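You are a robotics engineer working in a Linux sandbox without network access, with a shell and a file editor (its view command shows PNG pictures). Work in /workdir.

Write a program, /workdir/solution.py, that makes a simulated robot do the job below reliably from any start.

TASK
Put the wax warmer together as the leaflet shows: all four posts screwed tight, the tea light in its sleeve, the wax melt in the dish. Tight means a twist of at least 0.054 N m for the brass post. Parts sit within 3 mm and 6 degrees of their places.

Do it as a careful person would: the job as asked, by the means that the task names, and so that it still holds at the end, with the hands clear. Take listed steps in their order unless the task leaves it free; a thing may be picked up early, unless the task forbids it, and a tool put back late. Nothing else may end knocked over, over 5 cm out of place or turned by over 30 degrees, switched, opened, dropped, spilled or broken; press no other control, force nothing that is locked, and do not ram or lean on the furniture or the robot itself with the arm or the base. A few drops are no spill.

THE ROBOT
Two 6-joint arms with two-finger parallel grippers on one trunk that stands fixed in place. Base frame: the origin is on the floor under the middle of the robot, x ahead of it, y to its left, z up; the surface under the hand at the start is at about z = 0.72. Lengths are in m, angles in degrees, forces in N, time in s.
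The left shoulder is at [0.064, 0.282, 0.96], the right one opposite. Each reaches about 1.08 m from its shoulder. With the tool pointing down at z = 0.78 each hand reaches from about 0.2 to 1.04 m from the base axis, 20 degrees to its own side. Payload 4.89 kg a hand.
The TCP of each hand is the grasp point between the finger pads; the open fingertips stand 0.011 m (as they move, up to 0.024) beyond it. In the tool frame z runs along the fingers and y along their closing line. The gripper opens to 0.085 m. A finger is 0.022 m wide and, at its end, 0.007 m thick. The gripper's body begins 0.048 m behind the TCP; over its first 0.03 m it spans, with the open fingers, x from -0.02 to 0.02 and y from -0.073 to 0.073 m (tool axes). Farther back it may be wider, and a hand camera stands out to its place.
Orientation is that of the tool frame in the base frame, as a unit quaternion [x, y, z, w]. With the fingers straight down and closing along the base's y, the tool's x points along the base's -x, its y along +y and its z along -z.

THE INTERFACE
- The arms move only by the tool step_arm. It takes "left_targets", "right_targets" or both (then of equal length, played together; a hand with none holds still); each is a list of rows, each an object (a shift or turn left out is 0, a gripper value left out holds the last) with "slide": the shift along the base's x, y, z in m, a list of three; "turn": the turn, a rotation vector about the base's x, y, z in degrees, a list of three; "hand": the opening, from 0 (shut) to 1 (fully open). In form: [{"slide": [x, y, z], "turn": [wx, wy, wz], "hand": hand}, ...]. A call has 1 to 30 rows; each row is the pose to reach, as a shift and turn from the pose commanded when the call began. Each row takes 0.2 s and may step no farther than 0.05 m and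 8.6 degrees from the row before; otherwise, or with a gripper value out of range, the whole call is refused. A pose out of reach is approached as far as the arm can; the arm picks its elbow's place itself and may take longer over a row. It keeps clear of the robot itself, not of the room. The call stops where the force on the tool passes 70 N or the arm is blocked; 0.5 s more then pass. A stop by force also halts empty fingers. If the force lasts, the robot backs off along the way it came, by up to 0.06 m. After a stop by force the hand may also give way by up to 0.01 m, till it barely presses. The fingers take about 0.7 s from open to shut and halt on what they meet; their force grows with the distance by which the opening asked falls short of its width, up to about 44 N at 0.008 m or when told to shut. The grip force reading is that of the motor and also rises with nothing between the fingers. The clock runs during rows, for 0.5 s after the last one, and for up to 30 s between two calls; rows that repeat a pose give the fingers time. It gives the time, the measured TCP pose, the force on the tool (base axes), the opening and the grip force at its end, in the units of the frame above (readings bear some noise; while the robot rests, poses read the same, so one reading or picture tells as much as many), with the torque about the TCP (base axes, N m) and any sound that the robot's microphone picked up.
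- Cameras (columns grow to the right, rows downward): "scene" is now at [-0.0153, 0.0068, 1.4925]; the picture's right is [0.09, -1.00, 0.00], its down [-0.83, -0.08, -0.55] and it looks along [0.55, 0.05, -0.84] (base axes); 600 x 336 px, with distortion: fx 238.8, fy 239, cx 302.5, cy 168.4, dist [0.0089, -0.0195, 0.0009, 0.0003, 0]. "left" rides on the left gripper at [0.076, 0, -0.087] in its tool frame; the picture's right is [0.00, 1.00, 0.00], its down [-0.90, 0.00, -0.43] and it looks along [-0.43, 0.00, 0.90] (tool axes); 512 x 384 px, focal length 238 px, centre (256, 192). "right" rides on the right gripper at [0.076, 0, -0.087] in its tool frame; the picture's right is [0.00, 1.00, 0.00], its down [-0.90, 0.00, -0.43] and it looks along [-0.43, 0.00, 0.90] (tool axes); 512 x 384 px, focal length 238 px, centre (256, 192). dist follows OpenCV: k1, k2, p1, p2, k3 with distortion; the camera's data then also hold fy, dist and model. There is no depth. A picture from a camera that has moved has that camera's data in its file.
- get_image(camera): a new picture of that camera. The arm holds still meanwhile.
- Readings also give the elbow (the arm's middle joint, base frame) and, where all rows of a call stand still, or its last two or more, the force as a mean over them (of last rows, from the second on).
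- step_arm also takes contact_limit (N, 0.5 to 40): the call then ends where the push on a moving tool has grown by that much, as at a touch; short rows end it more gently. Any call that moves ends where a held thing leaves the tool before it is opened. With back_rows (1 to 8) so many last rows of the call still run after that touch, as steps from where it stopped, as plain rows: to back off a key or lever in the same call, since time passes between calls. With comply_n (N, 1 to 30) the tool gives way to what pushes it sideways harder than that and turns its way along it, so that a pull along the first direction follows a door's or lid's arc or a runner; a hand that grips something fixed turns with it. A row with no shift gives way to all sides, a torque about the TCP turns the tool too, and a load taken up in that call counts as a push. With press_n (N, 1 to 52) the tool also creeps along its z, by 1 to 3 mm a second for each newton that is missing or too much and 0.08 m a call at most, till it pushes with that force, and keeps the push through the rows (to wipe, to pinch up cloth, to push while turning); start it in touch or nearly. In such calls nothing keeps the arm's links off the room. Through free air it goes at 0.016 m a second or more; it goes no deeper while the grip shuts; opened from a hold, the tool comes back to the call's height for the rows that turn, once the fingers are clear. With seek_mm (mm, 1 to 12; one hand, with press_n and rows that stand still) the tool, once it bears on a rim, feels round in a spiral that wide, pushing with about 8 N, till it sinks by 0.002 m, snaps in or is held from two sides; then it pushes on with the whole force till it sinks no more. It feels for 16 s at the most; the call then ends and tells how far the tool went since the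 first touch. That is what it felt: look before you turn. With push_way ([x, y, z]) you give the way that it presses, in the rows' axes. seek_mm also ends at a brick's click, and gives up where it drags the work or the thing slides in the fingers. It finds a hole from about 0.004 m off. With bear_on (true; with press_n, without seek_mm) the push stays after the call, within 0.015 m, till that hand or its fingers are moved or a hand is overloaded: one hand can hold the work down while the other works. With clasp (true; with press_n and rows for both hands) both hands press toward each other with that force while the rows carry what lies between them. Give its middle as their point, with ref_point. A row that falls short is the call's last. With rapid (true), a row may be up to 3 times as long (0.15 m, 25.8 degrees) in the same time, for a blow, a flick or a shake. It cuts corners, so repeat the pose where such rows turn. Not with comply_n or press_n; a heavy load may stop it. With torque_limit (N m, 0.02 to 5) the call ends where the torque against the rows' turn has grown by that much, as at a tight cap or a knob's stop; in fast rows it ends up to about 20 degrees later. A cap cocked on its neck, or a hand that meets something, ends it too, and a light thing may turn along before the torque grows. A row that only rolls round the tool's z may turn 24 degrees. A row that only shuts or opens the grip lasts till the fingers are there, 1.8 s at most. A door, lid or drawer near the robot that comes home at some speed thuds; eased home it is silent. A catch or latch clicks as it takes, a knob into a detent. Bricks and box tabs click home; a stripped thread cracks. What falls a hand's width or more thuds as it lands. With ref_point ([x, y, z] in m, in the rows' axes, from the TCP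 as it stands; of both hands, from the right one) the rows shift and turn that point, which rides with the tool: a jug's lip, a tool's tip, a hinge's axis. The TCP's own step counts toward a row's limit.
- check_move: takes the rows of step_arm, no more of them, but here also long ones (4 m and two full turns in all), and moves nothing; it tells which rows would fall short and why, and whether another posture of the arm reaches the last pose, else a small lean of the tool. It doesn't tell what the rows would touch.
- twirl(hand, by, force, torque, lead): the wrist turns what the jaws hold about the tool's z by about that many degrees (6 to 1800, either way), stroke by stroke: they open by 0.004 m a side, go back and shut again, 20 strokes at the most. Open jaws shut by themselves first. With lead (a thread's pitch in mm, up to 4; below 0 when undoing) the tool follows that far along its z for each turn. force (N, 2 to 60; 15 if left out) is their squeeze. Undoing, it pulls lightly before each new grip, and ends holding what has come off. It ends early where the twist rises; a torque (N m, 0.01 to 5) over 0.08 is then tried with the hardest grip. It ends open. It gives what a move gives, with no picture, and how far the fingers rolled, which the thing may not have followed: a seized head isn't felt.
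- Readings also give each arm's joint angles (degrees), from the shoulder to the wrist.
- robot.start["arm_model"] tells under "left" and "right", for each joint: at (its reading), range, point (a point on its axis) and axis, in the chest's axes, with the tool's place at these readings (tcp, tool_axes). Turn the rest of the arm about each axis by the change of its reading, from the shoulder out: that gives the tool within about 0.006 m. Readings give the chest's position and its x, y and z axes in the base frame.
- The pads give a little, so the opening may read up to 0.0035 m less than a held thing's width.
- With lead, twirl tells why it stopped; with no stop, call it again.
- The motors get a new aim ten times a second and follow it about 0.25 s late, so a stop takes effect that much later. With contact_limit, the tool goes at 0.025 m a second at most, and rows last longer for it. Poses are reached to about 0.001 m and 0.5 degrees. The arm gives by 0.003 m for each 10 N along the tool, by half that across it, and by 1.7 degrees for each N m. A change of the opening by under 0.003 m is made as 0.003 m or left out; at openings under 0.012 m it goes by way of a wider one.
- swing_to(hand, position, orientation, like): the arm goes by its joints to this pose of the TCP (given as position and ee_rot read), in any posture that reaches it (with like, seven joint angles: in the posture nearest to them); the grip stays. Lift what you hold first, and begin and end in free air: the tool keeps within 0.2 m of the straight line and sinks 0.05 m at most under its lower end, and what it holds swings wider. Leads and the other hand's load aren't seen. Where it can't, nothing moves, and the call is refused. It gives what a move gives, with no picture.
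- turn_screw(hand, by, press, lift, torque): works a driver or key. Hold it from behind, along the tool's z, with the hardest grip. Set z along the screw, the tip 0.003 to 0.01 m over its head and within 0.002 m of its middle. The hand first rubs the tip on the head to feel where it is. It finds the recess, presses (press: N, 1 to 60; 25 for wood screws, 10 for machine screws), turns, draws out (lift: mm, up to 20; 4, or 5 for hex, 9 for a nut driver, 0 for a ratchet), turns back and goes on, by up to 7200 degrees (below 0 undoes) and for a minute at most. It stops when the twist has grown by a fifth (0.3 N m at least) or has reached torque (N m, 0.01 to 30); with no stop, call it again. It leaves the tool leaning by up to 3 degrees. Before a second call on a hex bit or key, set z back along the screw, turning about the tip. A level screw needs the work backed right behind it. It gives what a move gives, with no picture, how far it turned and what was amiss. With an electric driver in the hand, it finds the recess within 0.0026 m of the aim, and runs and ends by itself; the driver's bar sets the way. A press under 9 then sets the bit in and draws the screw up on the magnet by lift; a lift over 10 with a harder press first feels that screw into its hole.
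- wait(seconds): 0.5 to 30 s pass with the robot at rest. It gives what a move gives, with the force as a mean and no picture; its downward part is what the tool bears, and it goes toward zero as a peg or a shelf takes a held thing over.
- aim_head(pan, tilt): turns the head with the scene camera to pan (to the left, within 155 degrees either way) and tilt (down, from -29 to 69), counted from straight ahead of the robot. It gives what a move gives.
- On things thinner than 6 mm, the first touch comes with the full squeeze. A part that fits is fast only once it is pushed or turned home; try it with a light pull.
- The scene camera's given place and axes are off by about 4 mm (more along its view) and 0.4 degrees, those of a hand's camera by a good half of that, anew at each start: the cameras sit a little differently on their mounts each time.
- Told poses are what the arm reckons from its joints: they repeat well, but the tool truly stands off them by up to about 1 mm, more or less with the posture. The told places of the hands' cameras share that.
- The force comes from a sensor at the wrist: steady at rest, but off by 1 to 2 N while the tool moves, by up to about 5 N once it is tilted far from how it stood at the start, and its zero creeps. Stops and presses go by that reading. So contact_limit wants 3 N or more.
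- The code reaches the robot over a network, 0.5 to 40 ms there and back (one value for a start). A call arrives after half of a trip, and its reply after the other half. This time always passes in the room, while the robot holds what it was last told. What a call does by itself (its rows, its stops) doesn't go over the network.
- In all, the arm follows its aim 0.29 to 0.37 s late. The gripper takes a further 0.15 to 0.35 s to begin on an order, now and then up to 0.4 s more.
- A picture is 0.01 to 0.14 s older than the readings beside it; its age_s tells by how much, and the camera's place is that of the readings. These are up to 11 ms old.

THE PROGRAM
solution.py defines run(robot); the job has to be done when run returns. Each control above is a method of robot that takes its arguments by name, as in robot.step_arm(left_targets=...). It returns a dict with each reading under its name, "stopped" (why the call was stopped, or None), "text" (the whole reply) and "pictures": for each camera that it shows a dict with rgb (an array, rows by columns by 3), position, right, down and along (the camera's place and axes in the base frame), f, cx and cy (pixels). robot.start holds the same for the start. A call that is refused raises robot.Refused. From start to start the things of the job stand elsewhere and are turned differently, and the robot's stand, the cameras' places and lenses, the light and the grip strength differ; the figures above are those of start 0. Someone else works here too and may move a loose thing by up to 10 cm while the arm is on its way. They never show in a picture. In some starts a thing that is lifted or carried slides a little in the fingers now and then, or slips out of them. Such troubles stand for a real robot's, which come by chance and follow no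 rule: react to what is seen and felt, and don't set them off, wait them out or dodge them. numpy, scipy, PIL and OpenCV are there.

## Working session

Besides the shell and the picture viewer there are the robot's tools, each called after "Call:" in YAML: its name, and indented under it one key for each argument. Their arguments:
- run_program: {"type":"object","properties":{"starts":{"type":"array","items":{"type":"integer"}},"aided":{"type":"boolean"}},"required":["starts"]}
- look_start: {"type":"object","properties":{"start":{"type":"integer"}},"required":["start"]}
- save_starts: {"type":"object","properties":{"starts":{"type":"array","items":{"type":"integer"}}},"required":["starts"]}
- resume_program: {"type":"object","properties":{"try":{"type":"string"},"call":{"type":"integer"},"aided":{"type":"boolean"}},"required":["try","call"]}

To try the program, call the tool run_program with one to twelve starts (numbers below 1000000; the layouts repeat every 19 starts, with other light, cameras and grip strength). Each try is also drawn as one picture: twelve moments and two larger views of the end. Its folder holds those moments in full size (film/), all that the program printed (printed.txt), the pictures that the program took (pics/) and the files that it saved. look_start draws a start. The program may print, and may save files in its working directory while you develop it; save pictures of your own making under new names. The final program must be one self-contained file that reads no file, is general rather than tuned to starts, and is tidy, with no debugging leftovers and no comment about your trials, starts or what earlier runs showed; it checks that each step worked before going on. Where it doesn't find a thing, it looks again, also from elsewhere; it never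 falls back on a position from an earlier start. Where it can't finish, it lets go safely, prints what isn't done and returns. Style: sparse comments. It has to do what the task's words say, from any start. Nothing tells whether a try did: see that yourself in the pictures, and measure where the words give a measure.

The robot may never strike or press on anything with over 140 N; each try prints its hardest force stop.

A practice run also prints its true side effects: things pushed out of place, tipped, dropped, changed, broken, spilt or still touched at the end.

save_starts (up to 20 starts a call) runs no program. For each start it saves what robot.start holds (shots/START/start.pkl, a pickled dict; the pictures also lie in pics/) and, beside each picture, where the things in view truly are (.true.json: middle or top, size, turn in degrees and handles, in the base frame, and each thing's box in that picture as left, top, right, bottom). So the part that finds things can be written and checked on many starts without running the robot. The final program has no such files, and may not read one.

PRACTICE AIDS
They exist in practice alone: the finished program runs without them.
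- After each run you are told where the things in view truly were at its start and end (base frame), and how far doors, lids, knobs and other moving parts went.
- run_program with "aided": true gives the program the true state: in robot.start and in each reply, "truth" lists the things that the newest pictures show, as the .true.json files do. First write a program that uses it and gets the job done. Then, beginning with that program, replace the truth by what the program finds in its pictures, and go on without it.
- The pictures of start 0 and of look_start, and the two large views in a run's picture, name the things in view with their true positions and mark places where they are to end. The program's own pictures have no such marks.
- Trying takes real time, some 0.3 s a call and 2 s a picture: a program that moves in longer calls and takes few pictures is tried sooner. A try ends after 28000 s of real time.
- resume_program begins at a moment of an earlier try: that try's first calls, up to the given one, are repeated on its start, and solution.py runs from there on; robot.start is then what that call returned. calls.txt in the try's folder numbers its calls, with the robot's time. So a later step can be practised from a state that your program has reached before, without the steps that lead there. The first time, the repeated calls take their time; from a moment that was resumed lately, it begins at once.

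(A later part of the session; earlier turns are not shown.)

```bash
cd /workdir && sed -n 1,520p solution.py
```

```text
"""Assembles the wax warmer: posts, tea light, sleeve, top ring, dish, wax melt."""
from collections import namedtuple
from contextlib import suppress
from copy import copy
from dataclasses import dataclass, replace
from itertools import chain, product, takewhile

import cv2
import numpy as np
from scipy import ndimage
from scipy.optimize import least_squares
from scipy.spatial.transform import Rotation

UP = np.array([0.0, 0.0, 1.0])
DOWN = np.diag([-1.0, 1.0, -1.0])
QUARTER = np.pi / 2
rad = np.radians


class Trouble(Exception):
    """A step did not work out."""


class NoWay(Trouble):
    """The arm cannot get there, and has not moved."""


def turn(vector):
    return Rotation.from_rotvec(vector).as_matrix()


def spin(angle):
    return turn([0.0, 0.0, angle])


def aim(heading, pitch=0.0):
    """Tool axes: fingers down, camera looking along heading, fingertips swung that way by pitch."""
    return spin(heading) @ turn([0.0, -pitch, 0.0]) @ DOWN


def way(angle):
    return np.stack([np.cos(angle), np.sin(angle), np.zeros_like(angle)], -1)


def bearing(vector):
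    return np.arctan2(vector[..., 1], vector[..., 0])


def wrap(angle, period=2 * np.pi):
    return (angle + period / 2) % period - period / 2


def unit(vector):
    return vector / np.maximum(np.linalg.norm(vector, axis=-1, keepdims=True), 1e-12)


def gap(a, b):
    return float(np.hypot(*(np.asarray(a)[:2] - np.asarray(b)[:2])))


def circle(radius, z, count=12):
    return radius * way(np.arange(count) * 2 * np.pi / count) + z * UP


def lattice(xs, ys, zs):
    return np.stack(np.meshgrid(xs, ys, zs, indexing='ij'), -1).reshape(-1, 3).astype(float)


def ticks(half, step):
    return np.arange(-int(half / step), int(half / step) + 1) * step


def spins(half, step):
    """Rotation vectors about the vertical, up to so many degrees either way."""
    return rad(lattice(0, 0, ticks(half, step)))


def tipped(heading, lean):
    """Axes whose z leans from the vertical toward the heading."""
    return spin(heading) @ turn([0.0, lean, 0.0])


# ---------------------------------------------------------------- the kit (m)

BENCH = 0.72
BASE_RADIUS, BASE_TOP, COLLAR_TOP = 0.0517, 0.020, 0.026
HOLES = circle(0.040, BASE_TOP, 4)
POST_RADIUS, POST_LENGTH, STUD, SHOULDER, STUD_DROP = 0.006, 0.091, 0.008, 0.081, 0.0045
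SLOTS, RACK_TOP = lattice(0, [-0.072, -0.024, 0.024, 0.072], 0.004), 0.028
SHEET = turn([0.0, rad(30), 0.0])
TIGHT = 0.054  # N m

# Colours as log(red / green), log(blue / green) and log brightness against the bench, and their spreads.
CLAY = (0.47, -0.31, 0.0), (0.11, 0.11, 9.0)
WOOD = (0.20, -0.32, 0.0), (0.07, 0.12, 9.0)
AMBER = (0.24, -0.33, 0.0), (0.10, 0.15, 9.0)
BRASS = (0.24, -0.62, 0.0), (0.08, 0.26, 9.0)
PURPLE = (0.20, 0.33, 0.0), (0.09, 0.13, 9.0)
WHITE = (0.025, -0.03, 0.42), (0.05, 0.05, 0.17)
CREAM = (0.03, -0.055, 0.20), (0.025, 0.028, 0.17)

# shape: cylinders (x, y, radius, bottom, top), the flat ones being mere circles.
# face: points that show the colour; around: points that do not.
Model = namedtuple('Model', 'shape colour face around')


def post_shape(x, y, foot, hidden=STUD):
    return [(x, y, 0.0058, foot + hidden, foot + SHOULDER), (x, y, 0.003, foot + SHOULDER, foot + 0.087)]


def sheet_spots(grow):
    """Points on (or, grown, around) the three large clay-coloured pictures of the leaflet."""
    spots = [(-0.1, 0.048, 0.027, 0.027), (0.153, 0.214, 0.036, 0.019), (0.102, 0.068, 0.016, 0.003),
             (0.102, 0.023, 0.016, 0.002)]
    dial = circle(1.0, 0.0)
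    return np.vstack([np.c_[dial[:, 2], y + (a + grow) * dial[:, 0], z + (b + grow) * dial[:, 1]]
                      for y, z, a, b in spots]) @ SHEET.T


MODELS = {
    'base': Model([(0, 0, BASE_RADIUS, 0, BASE_TOP), (0, 0, 0.0225, BASE_TOP, COLLAR_TOP),
                   (0, 0, 0.0205, COLLAR_TOP, COLLAR_TOP)], CLAY,
                  np.vstack([circle(0.045, BASE_TOP), circle(0.008, BASE_TOP)]), circle(0.068, 0.01, 16)),
    'post': Model(post_shape(0, 0, 0) + [(0, 0, 0.0023, 0.0005, STUD), (0, 0, 0.0015, 0.087, POST_LENGTH)], BRASS,
                  lattice(0, 0, np.linspace(0.012, 0.078, 12)), lattice(0, [-0.014, 0.014], np.linspace(0, 0.09, 7))),
    'tea light': Model([(0, 0, 0.019, 0, 0.0157)], WHITE,
                       np.vstack([circle(0.007, 0.016, 6), circle(0.014, 0.016)]), circle(0.028, 0.016, 16)),
    'sleeve': Model([(0, 0, 0.027, 0, 0.046), (0, 0, 0.024, 0.046, 0.046)], AMBER,
                    np.vstack([circle(0.022, 0.038), circle(0.022, 0.02)]), circle(0.05, 0.023, 16)),
    'top ring': Model([(0, 0, BASE_RADIUS, 0, 0.015), (0, 0, 0.0235, 0.015, 0.015)]
                      + [(x, y, 0.0035, 0.015, 0.015) for x, y, _ in HOLES], CLAY,
                      np.vstack([circle(0.031, 0.015), circle(0.046, 0.015)]),
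                      np.vstack([circle(0.066, 0.008), circle(0.005, 0.008)])),
    'dish': Model([(0, 0, 0.029, 0.008, 0.024), (0, 0, 0.0255, 0.024, 0.024)], CREAM,
                  np.vstack([circle(0.01, 0.018, 6), circle(0.026, 0.022, 16)]), circle(0.042, 0.016, 16)),
    'wax melt': Model([(0, 0, 0.0153, 0, 0.02)], PURPLE,
                      np.vstack([circle(0.004, 0.01, 4), circle(0.01, 0.01, 8)]), circle(0.03, 0.01, 16)),
    'rack': Model([], WOOD, lattice([-0.011, 0.0], [-0.088, -0.048, -0.036, 0.0, 0.036, 0.048, 0.088], 0.022),
                  np.vstack([lattice([-0.04, 0.04], np.linspace(-0.09, 0.09, 5), 0.0),
                             lattice([-0.02, -0.01, 0.0], [-0.116, -0.108, 0.125], 0.018)])),
    'leaflet': Model([], CLAY, sheet_spots(0.0), sheet_spots(0.014)),
}

# grip: width between the pads; tips: height of the fingertips on the part; seat: height of its foot when fitted;
# rim: how much higher it rests when it misses its seat.
Part = namedtuple('Part', 'radius height grip tips seat rim')
PARTS = {
    'post': Part(POST_RADIUS, POST_LENGTH, 0.012, 0.054, BASE_TOP - STUD_DROP, STUD_DROP),
    'tea light': Part(0.019, 0.016, 0.038, 0.0072, 0.020, 0.006),
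    'sleeve': Part(0.027, 0.046, 0.054, 0.024, 0.020, 0.006),
    'top ring': Part(0.052, 0.015, 0.031, 0.002, 0.092, 0.010),
    'dish': Part(0.029, 0.024, 0.058, 0.010, 0.099, 0.008),
    'wax melt': Part(0.016, 0.020, 0.032, 0.011, 0.113, 0.010),
}

# thing: the part, turned to suit; position and axes: the tool's in that part's frame;
# width: the opening to go in with; away: the side to come from.
Grasp = namedtuple('Grasp', 'thing position axes grip width away room', defaults=(0.0, UP, 0.0))


# ---------------------------------------------------------------- seeing

SEEN, SURE = 0.45, 0.6  # shares of a thing's edges that a picture bears out


@dataclass
class Thing:
    model: Model
    position: np.ndarray
    axes: np.ndarray
    support: float = 0.0

    @property
    def yaw(self):
        return float(bearing(self.axes[:, 0]))

    @property
    def upright(self):
        return self.axes[2, 2] > 0.9

    @property
    def middle(self):
        return self.at(self.model.face.mean(0))

    def at(self, local):
        return self.position + np.asarray(local, float) @ self.axes.T

    def moved(self, change):
        """Shifted by the first three numbers and turned about its middle by the last three."""
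        twist = turn(change[3:])
        return Thing(self.model, self.middle + change[:3] - twist @ (self.middle - self.position), twist @ self.axes)


def camera_pose(picture):
    axes = np.array([picture[key] for key in ('right', 'down', 'along')], float).T
    return np.array(picture['position'], float), Rotation.from_matrix(axes).as_matrix()


class View:
    """One picture; blockers are spheres (x, y, z, radius) that stand in its way."""
    EDGE = 0.025

    def __init__(self, picture, pose=None, blockers=()):
        self.position, self.axes = pose or camera_pose(picture)
        self.focal = np.array([picture['f'], picture.get('fy', picture['f'])], float)
        self.centre = np.array([picture['cx'], picture['cy']], float) - 0.5
        self.dist = np.array(picture.get('dist', np.zeros(5)), float)
        rgb = cv2.GaussianBlur(np.asarray(picture['rgb'], np.float32)[..., :3], (0, 0), 0.6) + 6
        self.clear = np.zeros(rgb.shape[:2], np.float32)
        self.clear[4:-4, 4:-4] = 1
        for sphere in blockers:
            self.hide(sphere[:3] + circle(sphere[3], 0.0) @ self.axes.T)

        opponent = rgb @ np.array([[0.33, 1.2, 0.6], [0.34, -1.2, 0.6], [0.33, 0, -1.2]], np.float32)
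        level = cv2.GaussianBlur(opponent[..., 0], (0, 0), 5)[..., None] + 15
        self.slopes = [cv2.Scharr(opponent, -1, *order, scale=1 / 32) / level for order in ((1, 0), (0, 1))]
        grain = ((self.slopes[0] + 1j * self.slopes[1]) ** 2).sum(-1)
        grain /= np.abs(grain) + self.EDGE ** 2
        self.grain = np.dstack([grain.real, grain.imag]).astype(np.float32)

        self.tint = np.log(rgb) @ np.array([[1, 0, 1 / 3], [-1, -1, 1 / 3], [0, 1, 1 / 3]], np.float32)
        spots = lattice(np.arange(0.3, 0.8, 0.01), np.arange(-0.4, 0.4, 0.01), BENCH)
        bench = self.read(self.tint, self.project(spots))
        grey = bench[(np.hypot(bench[:, 0], bench[:, 1]) < 0.2) & (bench[:, 2] > 4.2)]
        if len(grey):
            self.tint -= np.median(grey, axis=0)

    def hide(self, corners):
        corners = corners[(corners - self.position) @ self.axes[:, 2] > 0.005]
        if len(corners) > 2:
            cv2.fillConvexPoly(self.clear, cv2.convexHull(self.project(corners).round().astype(np.int32)), 0)

    def project(self, points):
        local = (points - self.position) @ self.axes
        flat = local[..., :2] / np.maximum(local[..., 2:], 1e-3)
        k1, k2, p1, p2, k3 = self.dist
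        x, y, r2 = flat[..., 0], flat[..., 1], np.minimum((flat ** 2).sum(-1), 2.5)
        bent = flat * (1 + r2 * (k1 + r2 * (k2 + r2 * k3)))[..., None]
        bent += np.stack([2 * p1 * x * y + p2 * (r2 + 2 * x * x), p1 * (r2 + 2 * y * y) + 2 * p2 * x * y], -1)
        return np.clip(bent * self.focal + self.centre, -1e4, 1e4)

    @staticmethod
    def read(image, pixels):
        grid = np.ascontiguousarray(pixels.reshape(len(pixels), -1, 2), np.float32)
        return cv2.remap(image, grid, None, cv2.INTER_LINEAR).reshape(pixels.shape[:-1] + image.shape[2:])

    def likeness(self, model, positions, axes):
        """How well the colours suit the model at each position, from 0 to 1."""
        if len(positions) > 20000:
            return np.concatenate([self.likeness(model, some, axes) for some in np.array_split(positions, 2)])
        pixels = [self.project(positions[:, None] + points @ axes.T) for points in (model.face, model.around)]
        tints, seen = ([self.read(image, each) for each in pixels] for image in (self.tint, self.clear))
        ground = np.median(np.where(seen[1][..., None] > 0, tints[1], 0), axis=1, keepdims=True)
        colour, spread = model.colour
        colour = colour + np.clip(ground, [-0.04, -0.04, -1], [0.04, 0.04, 1])
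        face, around = ((np.exp(-0.5 * (((tint - colour) / spread) ** 2).sum(-1)) * mask).sum(1)
                        / np.maximum(mask.sum(1), 0.7 * mask.shape[1]) for tint, mask in zip(tints, seen))
        return face * (1 - around) ** 2

    def votes(self, colour, points):
        """Whether each point shows the colour (1), does not (-9) or is out of sight (0)."""
        match = ndimage.binary_closing((((self.tint - colour[0]) / colour[1]) ** 2).sum(-1) < 1.9, iterations=2)
        return self.read(np.where(match, 1, -9).astype(np.float32) * self.clear, self.project(points))

    def outline(self, thing, cover=()):
        """The thing's visible edges: points, their pixels and their normals in the picture."""
        eye = (self.position - thing.position) @ thing.axes
        step = 2.2 * np.linalg.norm(eye) / self.focal[0]
        points, tangents = [], []
        for x, y, radius, bottom, top in thing.model.shape:
            angles = np.linspace(0, 2 * np.pi, max(12, int(np.sqrt(radius * 0.012) * 2 * np.pi / step)), endpoint=False)
            for z in {bottom, top}:
                points.append(radius * way(angles) + [x, y, z])
                tangents.append(way(angles + np.pi / 2))
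            heights = np.arange(bottom + step, top - step / 2, 1.5 * step)
            toward = eye - [x, y, 0]
            half = np.arccos(min(1.0, radius / max(np.hypot(*toward[:2]), 1e-6)))
            for side in (-half, half):
                points.append(radius * way(bearing(toward) + side) + [x, y, 0] + heights[:, None] * UP)
                tangents.append(np.tile(UP, (len(heights), 1)))
        points, tangents = thing.at(np.vstack(points)), np.vstack(tangents) @ thing.axes.T
        keep = self.read(self.clear, self.project(points)) > 0.5
        for other in (thing, *cover):
            keep &= ~self.behind(other, points)
        points, tangents = points[keep], tangents[keep]
        pixels = self.project(points)
        along = unit(self.project(points + 1e-4 * tangents) - pixels)
        return points, pixels, along[:, ::-1] * [1, -1]

    def behind(self, thing, points):
        local = (points - thing.position) @ thing.axes
        rays = (self.position - thing.position) @ thing.axes - local
        rays[:, 2] += 1e-9
        hidden = np.zeros(len(points), bool)
        for x, y, radius, bottom, top in thing.model.shape:
            if top > bottom:
                ends = np.sort((np.array([bottom + 1e-4, top - 1e-4]) - local[:, 2:]) / rays[:, 2:], axis=1)
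                first, last, out = np.maximum(ends[:, 0], 0), np.minimum(ends[:, 1], 1), local[:, :2] - [x, y]
                nearest = np.clip(-(out * rays[:, :2]).sum(1) / ((rays[:, :2] ** 2).sum(1) + 1e-12), first, last)
                hidden |= (first < last) & (np.hypot(*(out + nearest[:, None] * rays[:, :2]).T) < 0.985 * radius)
        return hidden

    def edges(self, pixels, normals, reach):
        """For each sample: how far along its normal the picture's edge lies, and how clear that is."""
        offsets = np.arange(-reach - 0.5, reach + 0.6, 0.5)
        grid = pixels[:, None] + offsets[:, None] * normals[:, None]
        slope = sum(self.read(self.slopes[k], grid) * normals[:, None, k:k + 1] for k in (0, 1))
        profile = np.linalg.norm(slope, axis=-1)
        before, peak, after = profile[:, :-2], profile[:, 1:-1], profile[:, 2:]
        clear = np.where((peak >= before) & (peak > after), peak ** 2 / (peak ** 2 + self.EDGE ** 2), 0)
        best = np.arange(len(pixels)), np.argmax(clear * np.exp(-(offsets[1:-1] / reach) ** 2), axis=1)
        shift = 0.25 * (after - before)[best] / np.maximum((2 * peak - before - after)[best], 1e-6)
        return offsets[1:-1][best[1]] + np.clip(shift, -0.25, 0.25), clear[best]

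    def agreement(self, thing, shifts, cover):
        """How well the picture's edges run along the thing's, for each shift of it."""
        points, _, normals = self.outline(thing, cover)
        if len(points) < 12:
            return np.zeros(len(shifts))
        double = np.c_[normals[:, 0] ** 2 - normals[:, 1] ** 2, 2 * normals[:, 0] * normals[:, 1]]
        return np.concatenate([(self.read(self.grain, self.project(points + some[:, None])) * double).sum(-1).mean(1)
                               for some in np.array_split(shifts, 1 + len(shifts) // 500)])

    def pulls(self, thing, reach, cover):
        """For each edge sample: its miss in pixels, its clearness, and its rate with each way the thing can move."""
        points, pixels, normals = self.outline(thing, cover)
        if not len(points):
            return np.zeros((0, 8))
        local = (points - thing.position) @ thing.axes
        rates = [((self.project(thing.moved(1e-4 * nudge).at(local)) - pixels) * normals).sum(1) / 1e-4
                 for nudge in np.eye(6)]
        return np.stack([*self.edges(pixels, normals, reach), *rates], 1)


def spot(views, model, places, attitudes=None, count=4):
    """The likeliest poses by colour, well apart; an attitude is a set of axes with the height of the middle."""
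    middle = model.face.mean(0)
    attitudes = attitudes or [(np.eye(3), middle[2])]
    starts = [places + height * UP - axes @ middle for axes, height in attitudes]
    scores = np.array([np.mean([view.likeness(model, start, axes) for view in views], axis=0)
                       for start, (axes, _) in zip(starts, attitudes)])
    found = []
    while len(found) < count and scores.max() > 0.1:
        k, n = np.unravel_index(scores.argmax(), scores.shape)
        found.append(Thing(model, starts[k][n], attitudes[k][0], float(scores[k, n])))
        scores[:, np.linalg.norm(places - places[n], axis=1) < 0.04] = 0
    return found


def scan(views, thing, reach, turns=spins(0, 1), cover=(), rise=0.0):
    """The thing at that turn and shift, within reach sideways and rise upward, at which its edges agree best."""
    step = max(0.0008, 1.2 * np.linalg.norm(views[0].position - thing.position) / views[0].focal[0])
    shifts = lattice(ticks(reach, step), ticks(reach, step), ticks(rise, 2 * step))
    scores = np.array([sum(view.agreement(thing.moved([0, 0, 0, *twist]), shifts, cover) for view in views)
                       for twist in turns])
    k, n = np.unravel_index(scores.argmax(), scores.shape)
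    return thing.moved([*shifts[n], *turns[k]])


def fit(views, thing, rise=0.0003, tilt=0.0001, cover=()):
    """Draws the thing onto the pictures' edges; rise and tilt say how far its height and its lean are in doubt."""
    change, prior = np.zeros(6), 1 / np.square([0.01, 0.01, rise, tilt, tilt, 0.2])
    fitted = thing.moved(change)
    for reach, soft in ((2.5, 1.5), (2.0, 1.0), (1.5, 0.6), (1.5, 0.5), (1.5, 0.5)):
        pulls = np.vstack([view.pulls(fitted, reach, cover) for view in views])
        if len(pulls) < 12:
            return fitted
        misses, clear, rates = pulls[:, 0], pulls[:, 1], pulls[:, 2:]
        weighted = rates.T * clear / (1 + (misses / soft) ** 2)
        change += np.linalg.solve(weighted @ rates + np.diag(prior), weighted @ misses - prior * change)
        fitted = thing.moved(change)
    fitted.support = float(np.mean(clear * (np.abs(misses) < 0.8)))
    return fitted


def shows_colour(views, thing):
    """Whether any picture shows the thing's hue where it is taken to be, in light or shade."""
    colour, spread = thing.model.colour
    out_of_sight = thing.model.around + 9
    plain = thing.model._replace(colour=(colour, (1.3 * spread[0], 1.3 * spread[1], 9.0)), around=out_of_sight)
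    return max(view.likeness(plain, thing.position[None], thing.axes)[0] for view in views) > 0.2


def carve_posts(views, xs, ys, zs):
    """Likely poses of a post in any attitude: the big lumps of this grid that look like brass from all sides."""
    grid = lattice(xs, ys, zs).reshape(len(xs), -1, 3)
    solid = sum(view.votes(BRASS, grid) for view in views) > 1.5
    labels = ndimage.label(solid.reshape(len(xs), len(ys), len(zs)))[0].reshape(solid.shape)
    found = []
    for label in np.argsort(-np.bincount(labels.ravel())[1:])[:3] + 1:
        lump = grid[labels == label]
        if len(lump) * (xs[1] - xs[0]) ** 3 > 1e-6:
            along = np.linalg.svd(lump - lump.mean(0), full_matrices=False)[2][0]
            found.append(Thing(MODELS['post'], lump.mean(0) - POST_LENGTH / 2 * along,
                               tipped(bearing(along), np.arccos(along[2]))))
    return found


def right_way_round(views, post, cover):
    """The post or its reverse; the threaded stud is the darker end."""
    ends = post.at([lattice(0, [-0.0008, 0.0008], [z - 0.001, z + 0.001]) for z in (STUD - 0.004, SHOULDER + 0.004)])
    stud, pin = np.mean([view.read(view.tint, view.project(ends))[..., 2].mean(1) for view in views], axis=0)
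    reverse = fit(views, post.moved([0, 0, 0, *np.pi * post.axes[:, 1]]), cover=cover)
    post = fit(views, post, cover=cover)
    return post if pin - stud + 3 * (post.support - reverse.support) + post.axes[2, 2] ** 5 > 0 else reverse


def calibrate(sightings):
    """The hand camera's offset on its mount, from fits of one resting thing; also the thing's place and the misfit."""
    def misfit(unknown):
        errors = list(unknown[:6] / ([0.004, 0.004, 0.005] + [rad(0.4)] * 3))
        for view, thing in sightings:
            twist = view.axes @ turn(unknown[3:6]) @ view.axes.T
            place = view.position + view.axes @ unknown[:3] + twist @ (thing.position - view.position)
            yaw = bearing(twist @ thing.axes[:, 0])
            errors += [*(place - unknown[6:9]) / 0.0004, wrap(yaw - unknown[9], np.pi / 2) / rad(0.15)]
        return errors

    first = sightings[0][1]
    result = least_squares(misfit, np.r_[np.zeros(6), first.position, first.yaw], x_scale=0.001)
    return result.x[:6], Thing(first.model, result.x[6:9], spin(result.x[9])), np.abs(result.fun).max()


# ---------------------------------------------------------------- moving

class Obstacles:
    """Boxes (middle, axes, half sizes) and upright cylinders (x, y, radius, top) over the bench."""

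    def __init__(self, floor, boxes=(), cylinders=()):
        self.floor, self.boxes, self.cylinders = floor, list(boxes), list(cylinders)

    def distance(self, points):
        nearest = np.ones(points.shape[:-1])
        for middle, axes, half in self.boxes:
            out = np.abs((points - middle) @ axes) - half
            nearest = np.minimum(nearest, np.linalg.norm(np.maximum(out, 0), axis=-1) + np.minimum(out.max(-1), 0))
        for x, y, radius, top in self.cylinders:
            side, over = np.hypot(points[..., 0] - x, points[..., 1] - y) - radius, points[..., 2] - top
            outside = np.hypot(np.maximum(side, 0), np.maximum(over, 0))
            nearest = np.minimum(nearest, outside + np.minimum(np.maximum(side, over), 0))
        return nearest


def tip_reach(width):
    """How far the fingertips stand beyond the TCP at this opening."""
    return np.sqrt(0.057 ** 2 - (width / 2 - 0.005) ** 2) - 0.033


def hand_spheres(width):
    """Spheres (x, y, z, radius) in the tool frame; the first twelve are the fingers."""
    tip, half = tip_reach(width), width / 2
    pairs = [(x, s) for x in (-1, 1) for s in (-1, 1)]
    spheres = [(0.007 * x, s * (half + 0.004), tip - 0.004, 0.0045) for x, s in pairs]
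    spheres += [(0.005 * x, s * (half + 0.007), tip - back, 0.008) for x, s in pairs for back in (0.015, 0.029)]
    knee, hip = np.array([half + 0.024, tip - 0.049]), np.array([0.053 + 0.1 * width, -0.064 - 0.25 * width])
    for y, z in (knee, (knee + hip) / 2, hip, (half + 0.004, tip - 0.048)):
        spheres += [(0.009 * x, s * y, z, 0.012) for x, s in pairs]
    spheres += [(0, y, -0.073, 0.025) for y in (-0.02, 0.02)]
    spheres += [(0, 0, z, 0.041) for z in (-0.118, -0.15, -0.18, -0.21)] + [(0, 0, -0.255, 0.052)]
    spheres += [(x, y, -0.098, 0.018) for x in (0.087, -0.042) for y in (-0.012, 0.012)] + [(0.056, 0, -0.113, 0.012)]
    return np.array(spheres)


class Arm:
    UPPER, FORE, ASIDE, WRIST, TOOL = 0.425, 0.392, 0.134, 0.1, 0.242
    LINK_RADII = np.repeat([0.067, 0.052], [15, 4])

    def __init__(self, robot, name):
        self.robot, self.name, self.state = robot, name, robot.start
        self.side = 1 if name == 'right' else -1
        self.root = np.array([0.06, -0.42 * self.side, 0.96])
        self.load = np.zeros((0, 4))

    def call(self, control, **arguments):
        self.state = getattr(self.robot, control)(**arguments)
        return self.state

    def rows(self, rows, **options):
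        return self.call('step_arm', **{self.name + '_targets': rows}, **options)

    def reading(self, name):
        return self.state[f'{self.name}_{name}']

    @property
    def position(self):
        return np.array(self.reading('position'), float)

    @property
    def axes(self):
        return Rotation.from_quat(self.reading('ee_rot')).as_matrix()

    @property
    def width(self):
        return self.reading('gripper_width')

    def posture(self, positions, axes):
        """For each pose: reach to spare, swing and roll angles, and points along the arm."""
        tool = axes[:, :, 2]
        wrist = positions - self.TOOL * tool
        out = wrist - self.root
        span = np.maximum(np.hypot(out[:, 0], out[:, 1]), self.ASIDE + 1e-6)
        swing = bearing(out) - self.side * np.arcsin(self.ASIDE / span)
        ahead, left = way(swing), way(swing + np.pi / 2)
        link = unit(np.cross(tool, left))
        bend = wrist - self.WRIST * link
        far, high = ((bend - self.root) * ahead).sum(1), bend[:, 2] - self.root[2]
        stretch = np.hypot(far, high)
        lift = np.arctan2(high, far) + np.arccos(
            np.clip((self.UPPER ** 2 + stretch ** 2 - self.FORE ** 2) / (2 * self.UPPER * stretch), -1, 1))
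        elbow = self.root + self.UPPER * (np.cos(lift)[:, None] * ahead + np.sin(lift)[:, None] * UP)
        roll = np.arctan2((np.cross(-axes[:, :, 0], link) * tool).sum(1), (-axes[:, :, 0] * link).sum(1))
        spare = np.minimum(self.UPPER + self.FORE - 0.004 - stretch, np.minimum(span - 0.2, stretch - 0.2))
        spare = np.minimum(spare, (rad(168) - np.abs(roll)) * 0.1)
        end = bend - self.side * self.ASIDE * left
        points = [elbow + (end - elbow) * t for t in np.linspace(0, 1, 15)]
        points += [(end + bend) / 2, bend, bend - 0.02 * link, (bend + wrist) / 2]
        return spare, swing, roll, np.stack(points, 1)

    def clearance(self, obstacles, positions, axes, width, load=None):
        """Free space round arm, hand and load at each pose, -1 out of reach; a link's overlap counts five times."""
```

```bash
cd /workdir && sed -n 521,1020p solution.py
```

```text
        positions, axes = np.reshape(positions, (-1, 3)), np.reshape(axes, (-1, 3, 3))
        spare, _, _, links = self.posture(positions, axes)
        hand = hand_spheres(width)
        spheres = np.vstack([hand, self.load if load is None else load])
        points = np.concatenate([positions[:, None] + np.einsum('nij,mj->nmi', axes, spheres[:, :3]), links], 1)
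        radii = np.concatenate([spheres[:, 3], self.LINK_RADII])
        may_go_low = np.zeros(len(radii))
        may_go_low[:12] = may_go_low[len(hand):len(spheres)] = 0.03
        free = np.minimum(obstacles.distance(points), points[..., 2] - obstacles.floor + may_go_low) - radii
        free[:, len(spheres):] *= np.where(free[:, len(spheres):] < 0, 5, 1)
        return np.where(spare > 0, free.min(1), -1.0)

    def unfold(self, position, axes):
        """A pose as position, lean and heading, the heading counted so that the wrist stays within its turn."""
        tool = axes[:, 2]
        lean = unit(np.cross(-UP, tool)) * np.arccos(np.clip(-tool[2], -1, 1))
        _, swing, roll, _ = self.posture(position[None], axes[None])
        near = swing[0] + roll[0]
        return np.r_[position, lean[:2], near + wrap(bearing(-(turn(-lean) @ axes)[:, 0]) - near)]

    @staticmethod
    def between(start, end, step, angle):
        change = end - start
        swing = np.hypot(change[3], change[4]) + abs(change[5]) / (1 if np.abs(change[:5]).max() > 0.004 else 2)
        count = int(max(1, np.ceil(np.linalg.norm(change[:3]) / step), np.ceil(swing / angle)))
        path = start + change * np.linspace(0, 1, count + 1)[:, None]
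        zero = np.zeros(len(path))
        return path[:, :3], turn(np.c_[path[:, 3:5], zero]) @ turn(np.c_[zero, zero, path[:, 5]]) @ DOWN

    def route(self, obstacles, position, axes, width, margin=0.015):
        """Waypoints of a free path; near its ends it may be as tight as they are."""
        start, goal = self.unfold(self.position, self.axes), self.unfold(position, axes)
        ends = self.clearance(obstacles, [self.position, position], [self.axes, axes], width)
        if ends[1] < -0.5:
            raise NoWay('a place is out of reach')

        def free(a, b):
            positions, frames = self.between(a, b, 0.012, rad(6))
            need = margin
            for end, room in zip((start, goal), ends):
                need = np.minimum(need, room - 0.002 + 0.2 * np.linalg.norm(positions - end[:3], axis=1))
            return (self.clearance(obstacles, positions, frames, width) >= np.maximum(need, -0.5))[1:].all()

        random = np.random.default_rng(0)
        options = [[]]
        for rise in (0.02, 0.05, 0.09):
            high = max(start[2], goal[2]) + rise
            options.append([np.r_[end[:2], high, end[3:]] for end in (start, goal)])
        for spread in np.linspace(0.3, 2.0, 400):
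            shares = np.sort(random.uniform(size=random.integers(1, 4)))
            jitter = spread * random.normal(size=(len(shares), 6)) * [0.06, 0.06, 0.04, 0.2, 0.2, 0.4]
            jitter[:, 2] = np.abs(jitter[:, 2])
            options.append(list(start + shares[:, None] * (goal - start) + jitter))
        for vias in options:
            stops = [start, *vias, goal]
            if all(free(a, b) for a, b in zip(stops, stops[1:])):
                return stops
        raise NoWay('there is no free path')

    def along(self, stops, step, angle):
        """The poses from the first waypoint on, in steps of at most this size."""
        legs = [self.between(a, b, step, angle) for a, b in zip(stops, stops[1:])]
        return [(self.position, self.axes)] + [pose for leg in legs for pose in list(zip(*leg))[1:]]

    @staticmethod
    def row(start, end):
        twist = Rotation.from_matrix(end[1] @ start[1].T).as_rotvec(degrees=True)
        return {'slide': (end[0] - start[0]).tolist(), 'turn': twist.tolist()}

    def reaches(self, positions, axes):
        """Whether the robot's own body lets the tool get to these places."""
        stops = [self.unfold(self.position, self.axes)] + [self.unfold(position, axes) for position in positions]
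        start, *poses = self.along(stops, 0.1, rad(25))
        reply = self.robot.check_move(**{self.name + '_targets': [self.row(start, pose) for pose in poses]})
        return 'fall short' not in reply['text']

    def follow(self, stops, step=0.03, hand=None, **options):
        """Runs through the waypoints; gives the reason of a stop, if any."""
        start, *poses = self.along(stops, step, rad(8))
        poses += [poses[-1]] * 2
        while poses:
            rows = [self.row(start, pose) for pose in poses[:30]]
            rows = list(takewhile(lambda row: np.linalg.norm(row['turn']) < 160, rows))
            start, poses = poses[len(rows) - 1], poses[len(rows):]
            if hand is not None:
                rows[0]['hand'] = min(1.0, hand / 0.085)
            if self.rows(rows, **options)['stopped']:
                return self.state['stopped']
        return None

    def line(self, position, axes=None, **options):
        axes = self.axes if axes is None else axes
        return self.follow([self.unfold(self.position, self.axes), self.unfold(position, axes)], **options)

    def travel(self, obstacles, position, axes, hand=None):
        """Goes to the pose by a free path, feeling its way if there is barely room there."""
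        width = max(self.width, hand or 0)
        care = {'contact_limit': 12} if self.clearance(obstacles, position, axes, width) < 0.001 else {}
        stops = self.route(obstacles, position, axes, width)
        if self.follow(stops, step=0.025 if len(self.load) else 0.04, hand=hand, **care):
            raise Trouble(self.state['stopped'])

    def settle(self, position, axes):
        for _ in range(3):
            off = Rotation.from_matrix(axes @ self.axes.T).magnitude()
            if np.linalg.norm(position - self.position) < 0.00035 and off < rad(0.3):
                break
            self.line(position, axes, step=0.01)
        if np.linalg.norm(position - self.position) > 0.003:
            raise Trouble('the arm falls short')

    def touch(self, position, axes=None, step=0.0015, force=4):
        """Creeps toward the position; tells whether something was met."""
        return bool(self.line(position, axes, step=step, contact_limit=force)) or 'leant on' in self.state['text']

    def weight(self):
        return -self.call('wait', seconds=0.5)[self.name + '_ft_force'][2]

    def stir(self):
        """Bears down lightly while going round in a tiny circle, so that a part on the edge of its seat slips in."""
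        path = 0.0013 * way(np.arange(14) * np.pi / 4) * np.minimum(1, np.arange(1, 15) / 4)[:, None]
        self.rows([{'slide': shift} for shift in path.tolist() + [[0, 0, 0]] * 3], press_n=3.5, push_way=[0, 0, -1])

    def open(self, width):
        self.rows([{'hand': min(1.0, width / 0.085)}])

    def close(self):
        self.rows([{'hand': 0.0}])
        return self.width


# ---------------------------------------------------------------- the bench

# The fixed surroundings, as boxes (middle, half sizes) from the rack, which is screwed to the bench.
SURROUNDINGS = [((0.0, 0.0, 0.0), (0.016, 0.096, RACK_TOP)),
                ((0.0, 0.462, 0.28), (0.23, 0.3, 1.0)),
                ((-0.28, 0.457, -0.17), (0.06, 0.3, 0.5)),
                ((0.35, 0.0, 0.28), (0.1, 2.0, 1.0)),
                ((0.016, -0.72, 0.0), (0.06, 0.1, 0.08)),
                ((-0.17, -0.74, 0.0), (0.085, 0.1, 0.045)),
                ((-0.215, -0.6, 0.0), (0.026, 0.036, 0.033))]
SHELF_FRONT = (-0.21, 0.462, 0.28), (0.013, 0.3, 1.0)
LEAFLET = (0.014, 0.0, 0.149), (0.022, 0.21, 0.149)  # in the axes of its sheet
BENCH_TOP = (-0.315, 0.2), (-0.66, 0.13)
SCREWED_IN = BASE_TOP - STUD
RACKED = [post_shape(x, y, foot, hidden=RACK_TOP - foot) for x, y, foot in SLOTS]


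class Bench:
    """What is known of the room and of the state of the work."""

    def __init__(self):
        self.floor = BENCH
        self.rack = self.leaflet = self.base = None
        self.stock = list(range(len(SLOTS)))  # the rack's slots that hold a post
        self.posts = {}  # for each filled hole, the height of the post's foot
        self.fitted = []
        self.loose = {}
        self.astray = {}  # where each part was last that may now lie anyhow
        self.letdowns = []  # places where a part only seemed to be

    def places(self, step, inset=0.0):
        xs, ys = (np.arange(low + inset, high - inset, step) for low, high in BENCH_TOP)
        return lattice(self.rack.position[0] + xs, self.rack.position[1] + ys, self.floor)

    def filled_rack(self, *more):
        shape = [(x, y, 0.0063, RACK_TOP, RACK_TOP) for x, y, _ in SLOTS]
        for slot in (*self.stock, *more):
            shape += RACKED[slot]
        return replace(self.rack, model=MODELS['rack']._replace(shape=shape))

    def find_rack(self, view, guesses):
        """Notes the full rack. Shifted by a slot it looks much the same, so it is judged by its least clear post."""
        found = []
        for guess, slots in product(guesses, (0, -1, 1)):
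            self.rack = replace(guess, position=guess.at(slots * (SLOTS[1] - SLOTS[0])))
            rack = fit([view], scan([view], self.filled_rack(), 0.025))
            posts = [replace(rack, model=rack.model._replace(shape=shape)) for shape in RACKED]
            found.append(replace(rack, support=min(fit([view], post).support for post in posts)))
        self.rack = max((rack for rack in found if rack.support > SEEN), key=lambda rack: rack.support, default=None)
        return self.rack

    def warmer(self):
        """The base with all that has been put on it."""
        model = MODELS['top ring' if 'top ring' in self.fitted else 'base']
        lift = PARTS['top ring'].seat * ('top ring' in self.fitted) * UP
        shape = list(MODELS['base'].shape)
        for hole, (x, y, z) in enumerate(HOLES):
            if hole in self.posts:
                shape += post_shape(x, y, self.posts[hole])
            else:
                shape += [(x, y, radius, z + 0.0002, z + 0.0002) for radius in (0.0025, 0.005)]
        for name in self.fitted:
            seat = PARTS[name].seat
            shape += [(x, y, radius, bottom + seat, top + seat) for x, y, radius, bottom, top in MODELS[name].shape]
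        return replace(self.base, model=Model(shape, CLAY, circle(0.045, 0.018, 16) + lift, model.around[:12] + lift))

    def free_holes(self):
        return [hole for hole in range(len(HOLES)) if hole not in self.posts]

    def seat(self, name, hole=None):
        place = HOLES[hole] * [1, 1, 0] if name == 'post' else np.zeros(3)
        return Thing(MODELS[name], self.base.at(place + PARTS[name].seat * UP), self.base.axes)

    def obstacles(self, skip=None):
        boxes, cylinders = [], []
        if self.rack:
            boxes += [(self.rack.position + middle, np.eye(3), np.array(half)) for middle, half in SURROUNDINGS]
            cylinders += [(*self.rack.at(SLOTS[slot])[:2], POST_RADIUS, self.floor + SLOTS[slot, 2] + POST_LENGTH)
                          for slot in self.stock]
        if self.leaflet:
            middle, half = np.array(LEAFLET)
            boxes.append((self.leaflet.at(SHEET @ middle), self.leaflet.axes @ SHEET, half))
        for name, thing in self.loose.items():
            if name != skip:
                part = PARTS[name]
                half = np.array([part.radius, part.radius, part.height / 2])
                if thing.upright:
                    cylinders.append((*thing.position[:2], part.radius, thing.position[2] + part.height))
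                else:
                    boxes.append((thing.at(half * UP), thing.axes, half))
        if self.base:
            cylinders += [(*self.base.at(HOLES[hole])[:2], POST_RADIUS, self.floor + foot + POST_LENGTH)
                          for hole, foot in self.posts.items()]
            if skip != 'base':
                cylinders.append((*self.base.position[:2], BASE_RADIUS, self.floor + BASE_TOP))
                cylinders += [(*self.base.position[:2], part.radius, self.floor + part.seat + part.height)
                              for part in map(PARTS.get, self.fitted)]
        return Obstacles(self.floor, boxes, cylinders)

    def mask(self, view, things):
        """The picture without the leaflet, the rack and these things, which could be taken for a loose part."""
        view = copy(view)
        view.clear = view.clear.copy()
        view.hide(self.leaflet.at(lattice(0, [-0.21, 0.21], [0.02, 0.3]) @ SHEET.T))
        view.hide(self.rack.at(lattice([-0.018, 0.018], [-0.1, 0.1], [0, RACK_TOP])))
        for thing in (self.filled_rack(), *things):
            for x, y, radius, bottom, top in thing.model.shape:
                view.hide(thing.at(np.vstack([circle(radius + 0.002, z) for z in (bottom, top + 0.003)]) + [x, y, 0]))
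        return view

    def lookalikes(self, name):
        """The known things that have nearly the colour of this part."""
        if name != 'post':
            others = [thing for other, thing in self.loose.items() if other != name]
            return others + [self.warmer()] * (name in ('sleeve', 'top ring'))
        shape = [piece for hole, foot in self.posts.items() for piece in post_shape(*HOLES[hole, :2], foot)]
        posts = replace(self.base, model=MODELS['post']._replace(shape=shape))
        return [posts] + [thing for other, thing in self.loose.items() if other == 'sleeve']

    def guesses(self, name, view):
        """Where the thing may stand upright on the bench, the likeliest place first."""
        found = []
        for guess in spot([view], MODELS[name], self.places(0.004), count=3):
            thing = fit([view], scan([view], guess, 0.012, spins(45 * (name in ('base', 'top ring')), 9)))
            thing.support *= guess.support * 0.4 ** sum(gap(place, thing.position) < 0.02 for place in self.letdowns)
            if all(other == name or gap(known.position, thing.position) > 0.025 or known.support < thing.support
                   for other, known in self.loose.items()):
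                found.append(thing)
        return sorted(found, key=lambda thing: -thing.support)

    def survey(self, view):
        """Notes where the loose parts stand; gives the names of those that the picture shows."""
        view, seen = self.mask(view, [self.warmer()] if self.base else []), []
        for name in reversed(PARTS):
            if name != 'post' and name not in self.fitted and name not in self.astray:
                for guess in self.guesses(name, view)[:1]:
                    if guess.support > 0.2 and self.may_lie(name, guess):
                        self.loose[name] = guess
                        seen.append(name)
        return seen

    def rests(self, name):
        """The attitudes in which the part can rest on the bench, each with the height of its middle."""
        middle = MODELS[name].face.mean(0)[2]
        headings = [] if name in ('top ring', 'dish') else rad(np.arange(0, 180 if name == 'post' else 360, 15.0))
        return [(np.eye(3), middle)] + [(tipped(heading, QUARTER), PARTS[name].radius) for heading in headings]

    def cover(self):
        """All that stands for good and may hide a part."""
        block = [(0, y, 0.016, 0, RACK_TOP) for y in ticks(0.081, 0.016)]
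        return [self.warmer(), self.filled_rack(), replace(self.rack, model=MODELS['rack']._replace(shape=block))]

    def in_seat(self, name, views):
        """The part as the pictures show it in its seat; None if they do not bear that out."""
        warmer = self.warmer()
        for hole in self.free_holes() if name == 'post' else [None]:
            thing = fit(views, scan(views, self.seat(name, hole), 0.008, cover=[warmer]), 0.002, 0.05, [warmer])
            coloured = name in ('post', 'sleeve') or shows_colour(views, thing)
            if coloured and thing.support > SEEN + 0.08 * (name == 'post'):
                return thing
        return None

    def make_out(self, name, views, place):
        """The part's pose, however it lies about this place, from pictures taken all round it."""
        model, cover = MODELS[name], self.cover()
        masked = [self.mask(view, self.lookalikes(name)) for view in views]
        if name == 'post':
            xs, ys = place[0] + ticks(0.12, 0.002), place[1] + ticks(0.12, 0.002)
            zs = self.floor + 0.045 + ticks(0.065, 0.002)
            guesses = carve_posts(masked, xs, ys, zs)
            if 'sleeve' in self.loose and gap(place, self.loose['sleeve'].position) < 0.1:
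                rim = self.floor + PARTS['sleeve'].height + 0.002
                with_sleeve = [self.mask(view, self.lookalikes(name)[:1]) for view in views]
                guesses += carve_posts(with_sleeve, xs, ys, zs[zs > rim])
            guesses += [Thing(model, self.rack.at(SLOTS[slot]), np.eye(3)) for slot in range(len(SLOTS))
                        if slot not in self.stock and gap(place, self.rack.at(SLOTS[slot])) < 0.06]
        else:
            level = lattice(place[0] + ticks(0.08, 0.005), place[1] + ticks(0.08, 0.005), self.floor)
            raised = np.vstack([level + height * UP for height in np.arange(0, PARTS[name].seat + 0.02, 0.007)])
            raised = raised[self.obstacles(name).distance(raised + model.face.mean(0)) > -0.003]
            guesses = spot(masked, model, raised, count=2)
            for blot in spot(masked, model, level, self.rests(name), 1):
                rests = [Thing(model, np.r_[blot.middle[:2], self.floor + height] - axes @ model.face.mean(0), axes)
                         for axes, height in self.rests(name)]
                guesses.append(max((fit(views, scan(views, rest, 0.015, cover=cover), cover=cover) for rest in rests),
                                   key=lambda thing: thing.support))
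            if gap(place, self.base.position) < 0.08:
                guesses.append(self.seat(name))
                if name == 'top ring':
                    guesses += self.hung_rings(views)
        leans = rad(lattice(ticks(2, 1), ticks(2, 1), 0)) * (4 if name == 'post' else 10)
        fits = []
        for guess in guesses:
            thing = scan(views, guess, 0.01, leans @ guess.axes.T, cover, rise=0.008)
            if name == 'top ring':
                thing = scan(views, thing, 0.002, spins(45, 3) @ thing.axes.T, cover)
            fits.append(fit(views, thing, 0.005, 0.2, cover))
            for level in self.levelled(name, fits[-1]):
                fits.append(fit(views, scan(views, level, 0.006, spins(4, 2), cover), cover=cover))
                fits[-1].support += 0.06
        found = max((thing for thing in fits if self.may_lie(name, thing) and shows_colour(views, thing)),
                    key=lambda thing: thing.support, default=None)
        if found and name == 'post':
            found = right_way_round(views, found, cover)
        return found

    def hung_rings(self, views):
        """Likely poses of the top ring if it hangs askew on the posts."""
        places = self.base.position + lattice(ticks(0.06, 0.008), ticks(0.06, 0.008), np.arange(0.044, 0.11, 0.008))
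        slants = [(tipped(*rad(pair)), 0.007) for pair in product(range(0, 360, 20), (20, 40, 60))]
        return spot(views, MODELS['top ring'], places, slants, 2)

    def may_lie(self, name, thing):
        """Whether the part could have come to rest like this."""
        part, props = PARTS[name], [RACK_TOP]
        ends = thing.at([[0, 0, 0], [0, 0, part.height]])
        bottom = ends[:, 2].min() - part.radius * np.hypot(*thing.axes[:2, 2]) - self.floor
        if self.base and (apart := gap(thing.middle, self.base.position)) < 0.06:
            props.append(part.seat + part.rim)
            if ends[:, 2].mean() - self.floor < BASE_TOP - 0.003 and apart < BASE_RADIUS:
                return False
        props += [PARTS[other].height for other, each in self.loose.items()
                  if other != name and gap(thing.middle, each.position) < PARTS[other].radius + 0.005]
        on_bench = all(low < offset < high for offset, (low, high) in zip(thing.middle - self.rack.position, BENCH_TOP))
        return on_bench and -0.01 < bottom < max(props) + 0.005

    def levelled(self, name, thing):
        """The poses close to this one in which the part would rest squarely on the bench or in its seat."""
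        part, along = PARTS[name], thing.axes[:, 2]
        rests = [(UP * np.sign(along[2]), height + part.height / 2) for height in (0.0, part.seat)]
        rests.append((unit(along * [1, 1, 0]), part.radius))
        for direction, height in rests:
            centre = thing.at(part.height / 2 * UP)
            if direction @ along > 0.96 and abs(centre[2] - self.floor - height) < 0.006:
                axes = turn(unit(np.cross(along, direction)) * np.arccos(min(1.0, direction @ along))) @ thing.axes
                yield Thing(thing.model, np.r_[centre[:2], self.floor + height] - part.height / 2 * direction, axes)


# ---------------------------------------------------------------- the job

HOVER = 0.055
PARKED = np.array([0.22, 0.26, 1.27])
TRIES = 14
# Where to feel for a seat: mm and degrees from the place seen.
PROBES = (0, 0), (2.5, 0), (2.5, 180), (0, 0), (2.5, 60), (2.5, 240), (2.5, 120), (2.5, 300), (5, 0), (5, 180)


class Job:
    def __init__(self, robot):
        self.robot, self.arm, self.left, self.bench = robot, Arm(robot, 'right'), Arm(robot, 'left'), Bench()
        self.lens = np.array([0.076, 0.0, -0.087]), self.arm.axes.T @ camera_pose(robot.start['pictures']['right'])[1]
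        self.holding = self.held = self.grip = None  # the held part's name, its pose in the tool frame and its width
        self.misses = []  # the tool's poses at which a grasp or a fitting failed

    # -- looking

    def look(self):
        arm = self.arm
        picture = self.robot.get_image(camera='right')['pictures']['right']
        spheres = hand_spheres(arm.width)
        spheres = spheres[spheres[:, 2] > -0.09]
        blockers = np.c_[arm.position + spheres[:, :3] @ arm.axes.T, 1.3 * spheres[:, 3]]
        return View(picture, (arm.position + arm.axes @ self.lens[0], arm.axes @ self.lens[1]), blockers)

    def tour(self, poses):
        """A picture from each of these poses that the arm can get to."""
        for position, axes in poses:
            obstacles = self.bench.obstacles()
            if self.arm.clearance(obstacles, position, axes, 0.085) < 0.005:
                continue
            try:
                self.arm.travel(obstacles, position, axes, hand=None if self.held else 0.085)
            except NoWay:
                continue
            yield self.look()

    def overviews(self):
        stations = (-0.13, -0.22, 0), (-0.1, -0.08, 30), (-0.08, -0.42, -10), (-0.2, -0.25, 0), (-0.05, -0.2, 70)
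        return self.tour((self.bench.rack.at([x, y, 0.3]), aim(rad(heading))) for x, y, heading in stations)

    def close_views(self, place, height):
        """Pictures of a place from three sides."""
        outward, obstacles, poses = bearing(place - self.arm.root), self.bench.obstacles(), []
        over = np.r_[place[:2], self.bench.floor + height]
        for roll in (110, 0, -110):
            headings = outward + rad(roll) * np.array([1, 0.7, 0.45, 0.25])
            stances = chain(product(headings[:3], ((0, 0.015, 0), (0, 0.04, 15), (0.03, 0.08, 25))),
                            product(headings, [(0.02, 0.13, 35)]))
            options = [(over + rise * UP - back * way(heading), aim(heading, rad(pitch)))
                       for heading, (rise, back, pitch) in stances]
            poses += [pose for pose in options if self.arm.clearance(obstacles, *pose, 0.085) > 0.02][:1]
        return list(self.tour(poses))

    def find_rack(self):
        """Finds the rack and the leaflet behind it."""
        bench, first = self.bench, View(self.robot.start['pictures']['scene'])
        places = lattice(np.arange(0.45, 0.95, 0.005), np.arange(-0.1, 0.5, 0.005), BENCH)
        beside = min(0.02, self.left.position[1] - 0.25)
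        stations = (0.49, beside, 25), (0.45, beside + 0.03, 10), (0.49, beside - 0.07, 35)
        for view in self.tour((np.array([x, y, 1.06]), aim(0, rad(pitch))) for x, y, pitch in stations):
            if bench.find_rack(view, spot([first, view], MODELS['rack'], places, count=3)):
                sheet = MODELS['leaflet']
                behind = lattice(np.arange(0.02, 0.12, 0.003), np.arange(-0.32, -0.06, 0.003), 0)
                behind += bench.rack.position + sheet.face.mean(0) * [1, 1, 0]
                turns = [(spin(angle), sheet.face.mean(0)[2]) for angle in rad(ticks(8, 1))]
                if found := spot([first, view], sheet, behind, turns, 1):
                    bench.leaflet = found[0]
                    return
        raise Trouble('the rack or the leaflet is not to be seen')

    def calibrate(self):
        """Finds the base, and from four views of it the camera's true seat on the hand and the bench's height."""
        bench, arm = self.bench, self.arm
        for overview in self.overviews():
            bench.base = None
            bench.survey(overview)
            for guess in bench.guesses('base', bench.mask(overview, []))[:1]:
                bench.base, sightings, outward = guess, [], bearing(guess.position - arm.root)
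                stances = (0, -25, 0.09), (-100, 0, 0.08), (0, 30, 0.07), (100, 0, 0.08)
                for view in self.tour((bench.base.position + height * UP, aim(outward + rad(roll), rad(pitch)))
                                      for roll, pitch, height in stances * 3):
                    found = scan([view], bench.warmer(), 0.02, rise=0.014)
                    found = fit([view], scan([view], found, 0.003, spins(45, 3)), rise=0.005)
                    if found.support < 0.35:
                        break
                    bench.base = replace(found, position=np.r_[found.position[:2], bench.floor])
                    sightings = sightings[-3:] + [(view, found)]
                    if len(sightings) == 4:
                        mount, base, misfit = calibrate(sightings)
                        if misfit < 3:
                            self.lens = self.lens[0] + self.lens[1] @ mount[:3], self.lens[1] @ turn(mount[3:])
                            bench.base, bench.floor = base, base.position[2]
                            bench.rack.position[2] = bench.floor
                            return True
        raise Trouble('the base is not to be seen')

    @staticmethod
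    def sight(view, thing, cover=(), turning=False):
        """The thing as a close picture shows it at or about its last place; None if it is not there."""
        found = fit([view], scan([view], thing, 0.015, spins(6 * turning, 2), cover), cover=cover)
        unmoved = fit([view], thing, cover=cover)
        if unmoved.support > found.support - 0.03:
            found = unmoved
        if found.support < SURE:
            places = thing.middle + lattice(ticks(0.13, 0.004), ticks(0.13, 0.004), 0)
            for guess in [found] * turning + spot([view], thing.model, places, [(thing.axes, 0.0)], 2):
                other = fit([view], scan([view], guess, 0.012, spins(180 * turning, 4), cover), cover=cover)
                if other.support > max(found.support, SEEN) + 0.05:
                    found = other
        return found if found.support > SEEN else None

    def sight_warmer(self, view):
        """Brings the base's place up to date; tells whether it was still where the arm took it to be."""
        bench, before = self.bench, self.bench.base
        others = self.tour((before.position + [x, y, 0.2], aim(bearing(before.position - self.arm.root)))
                           for x, y in ((0, 0), (0.05, 0.05), (-0.03, 0.1), (-0.03, -0.1), (-0.1, 0)))
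        for detours, view in enumerate(chain([view], others)):
            found = self.sight(view, bench.warmer(), [self.carried()] if self.held else [], turning=True)
            if found:
                bench.base = found
                shift, twist = gap(found.position, before.position), abs(wrap(found.yaw - before.yaw))
                return not detours and shift < 0.01 and twist < 0.2
        raise Trouble('the base is not to be seen')

    def inspect(self, name, place):
        """The part's pose, however it lies about this place; None if it is not there."""
        bench = self.bench
        for _ in range(2):
            near_warmer = gap(place, bench.base.position) < 0.12
```

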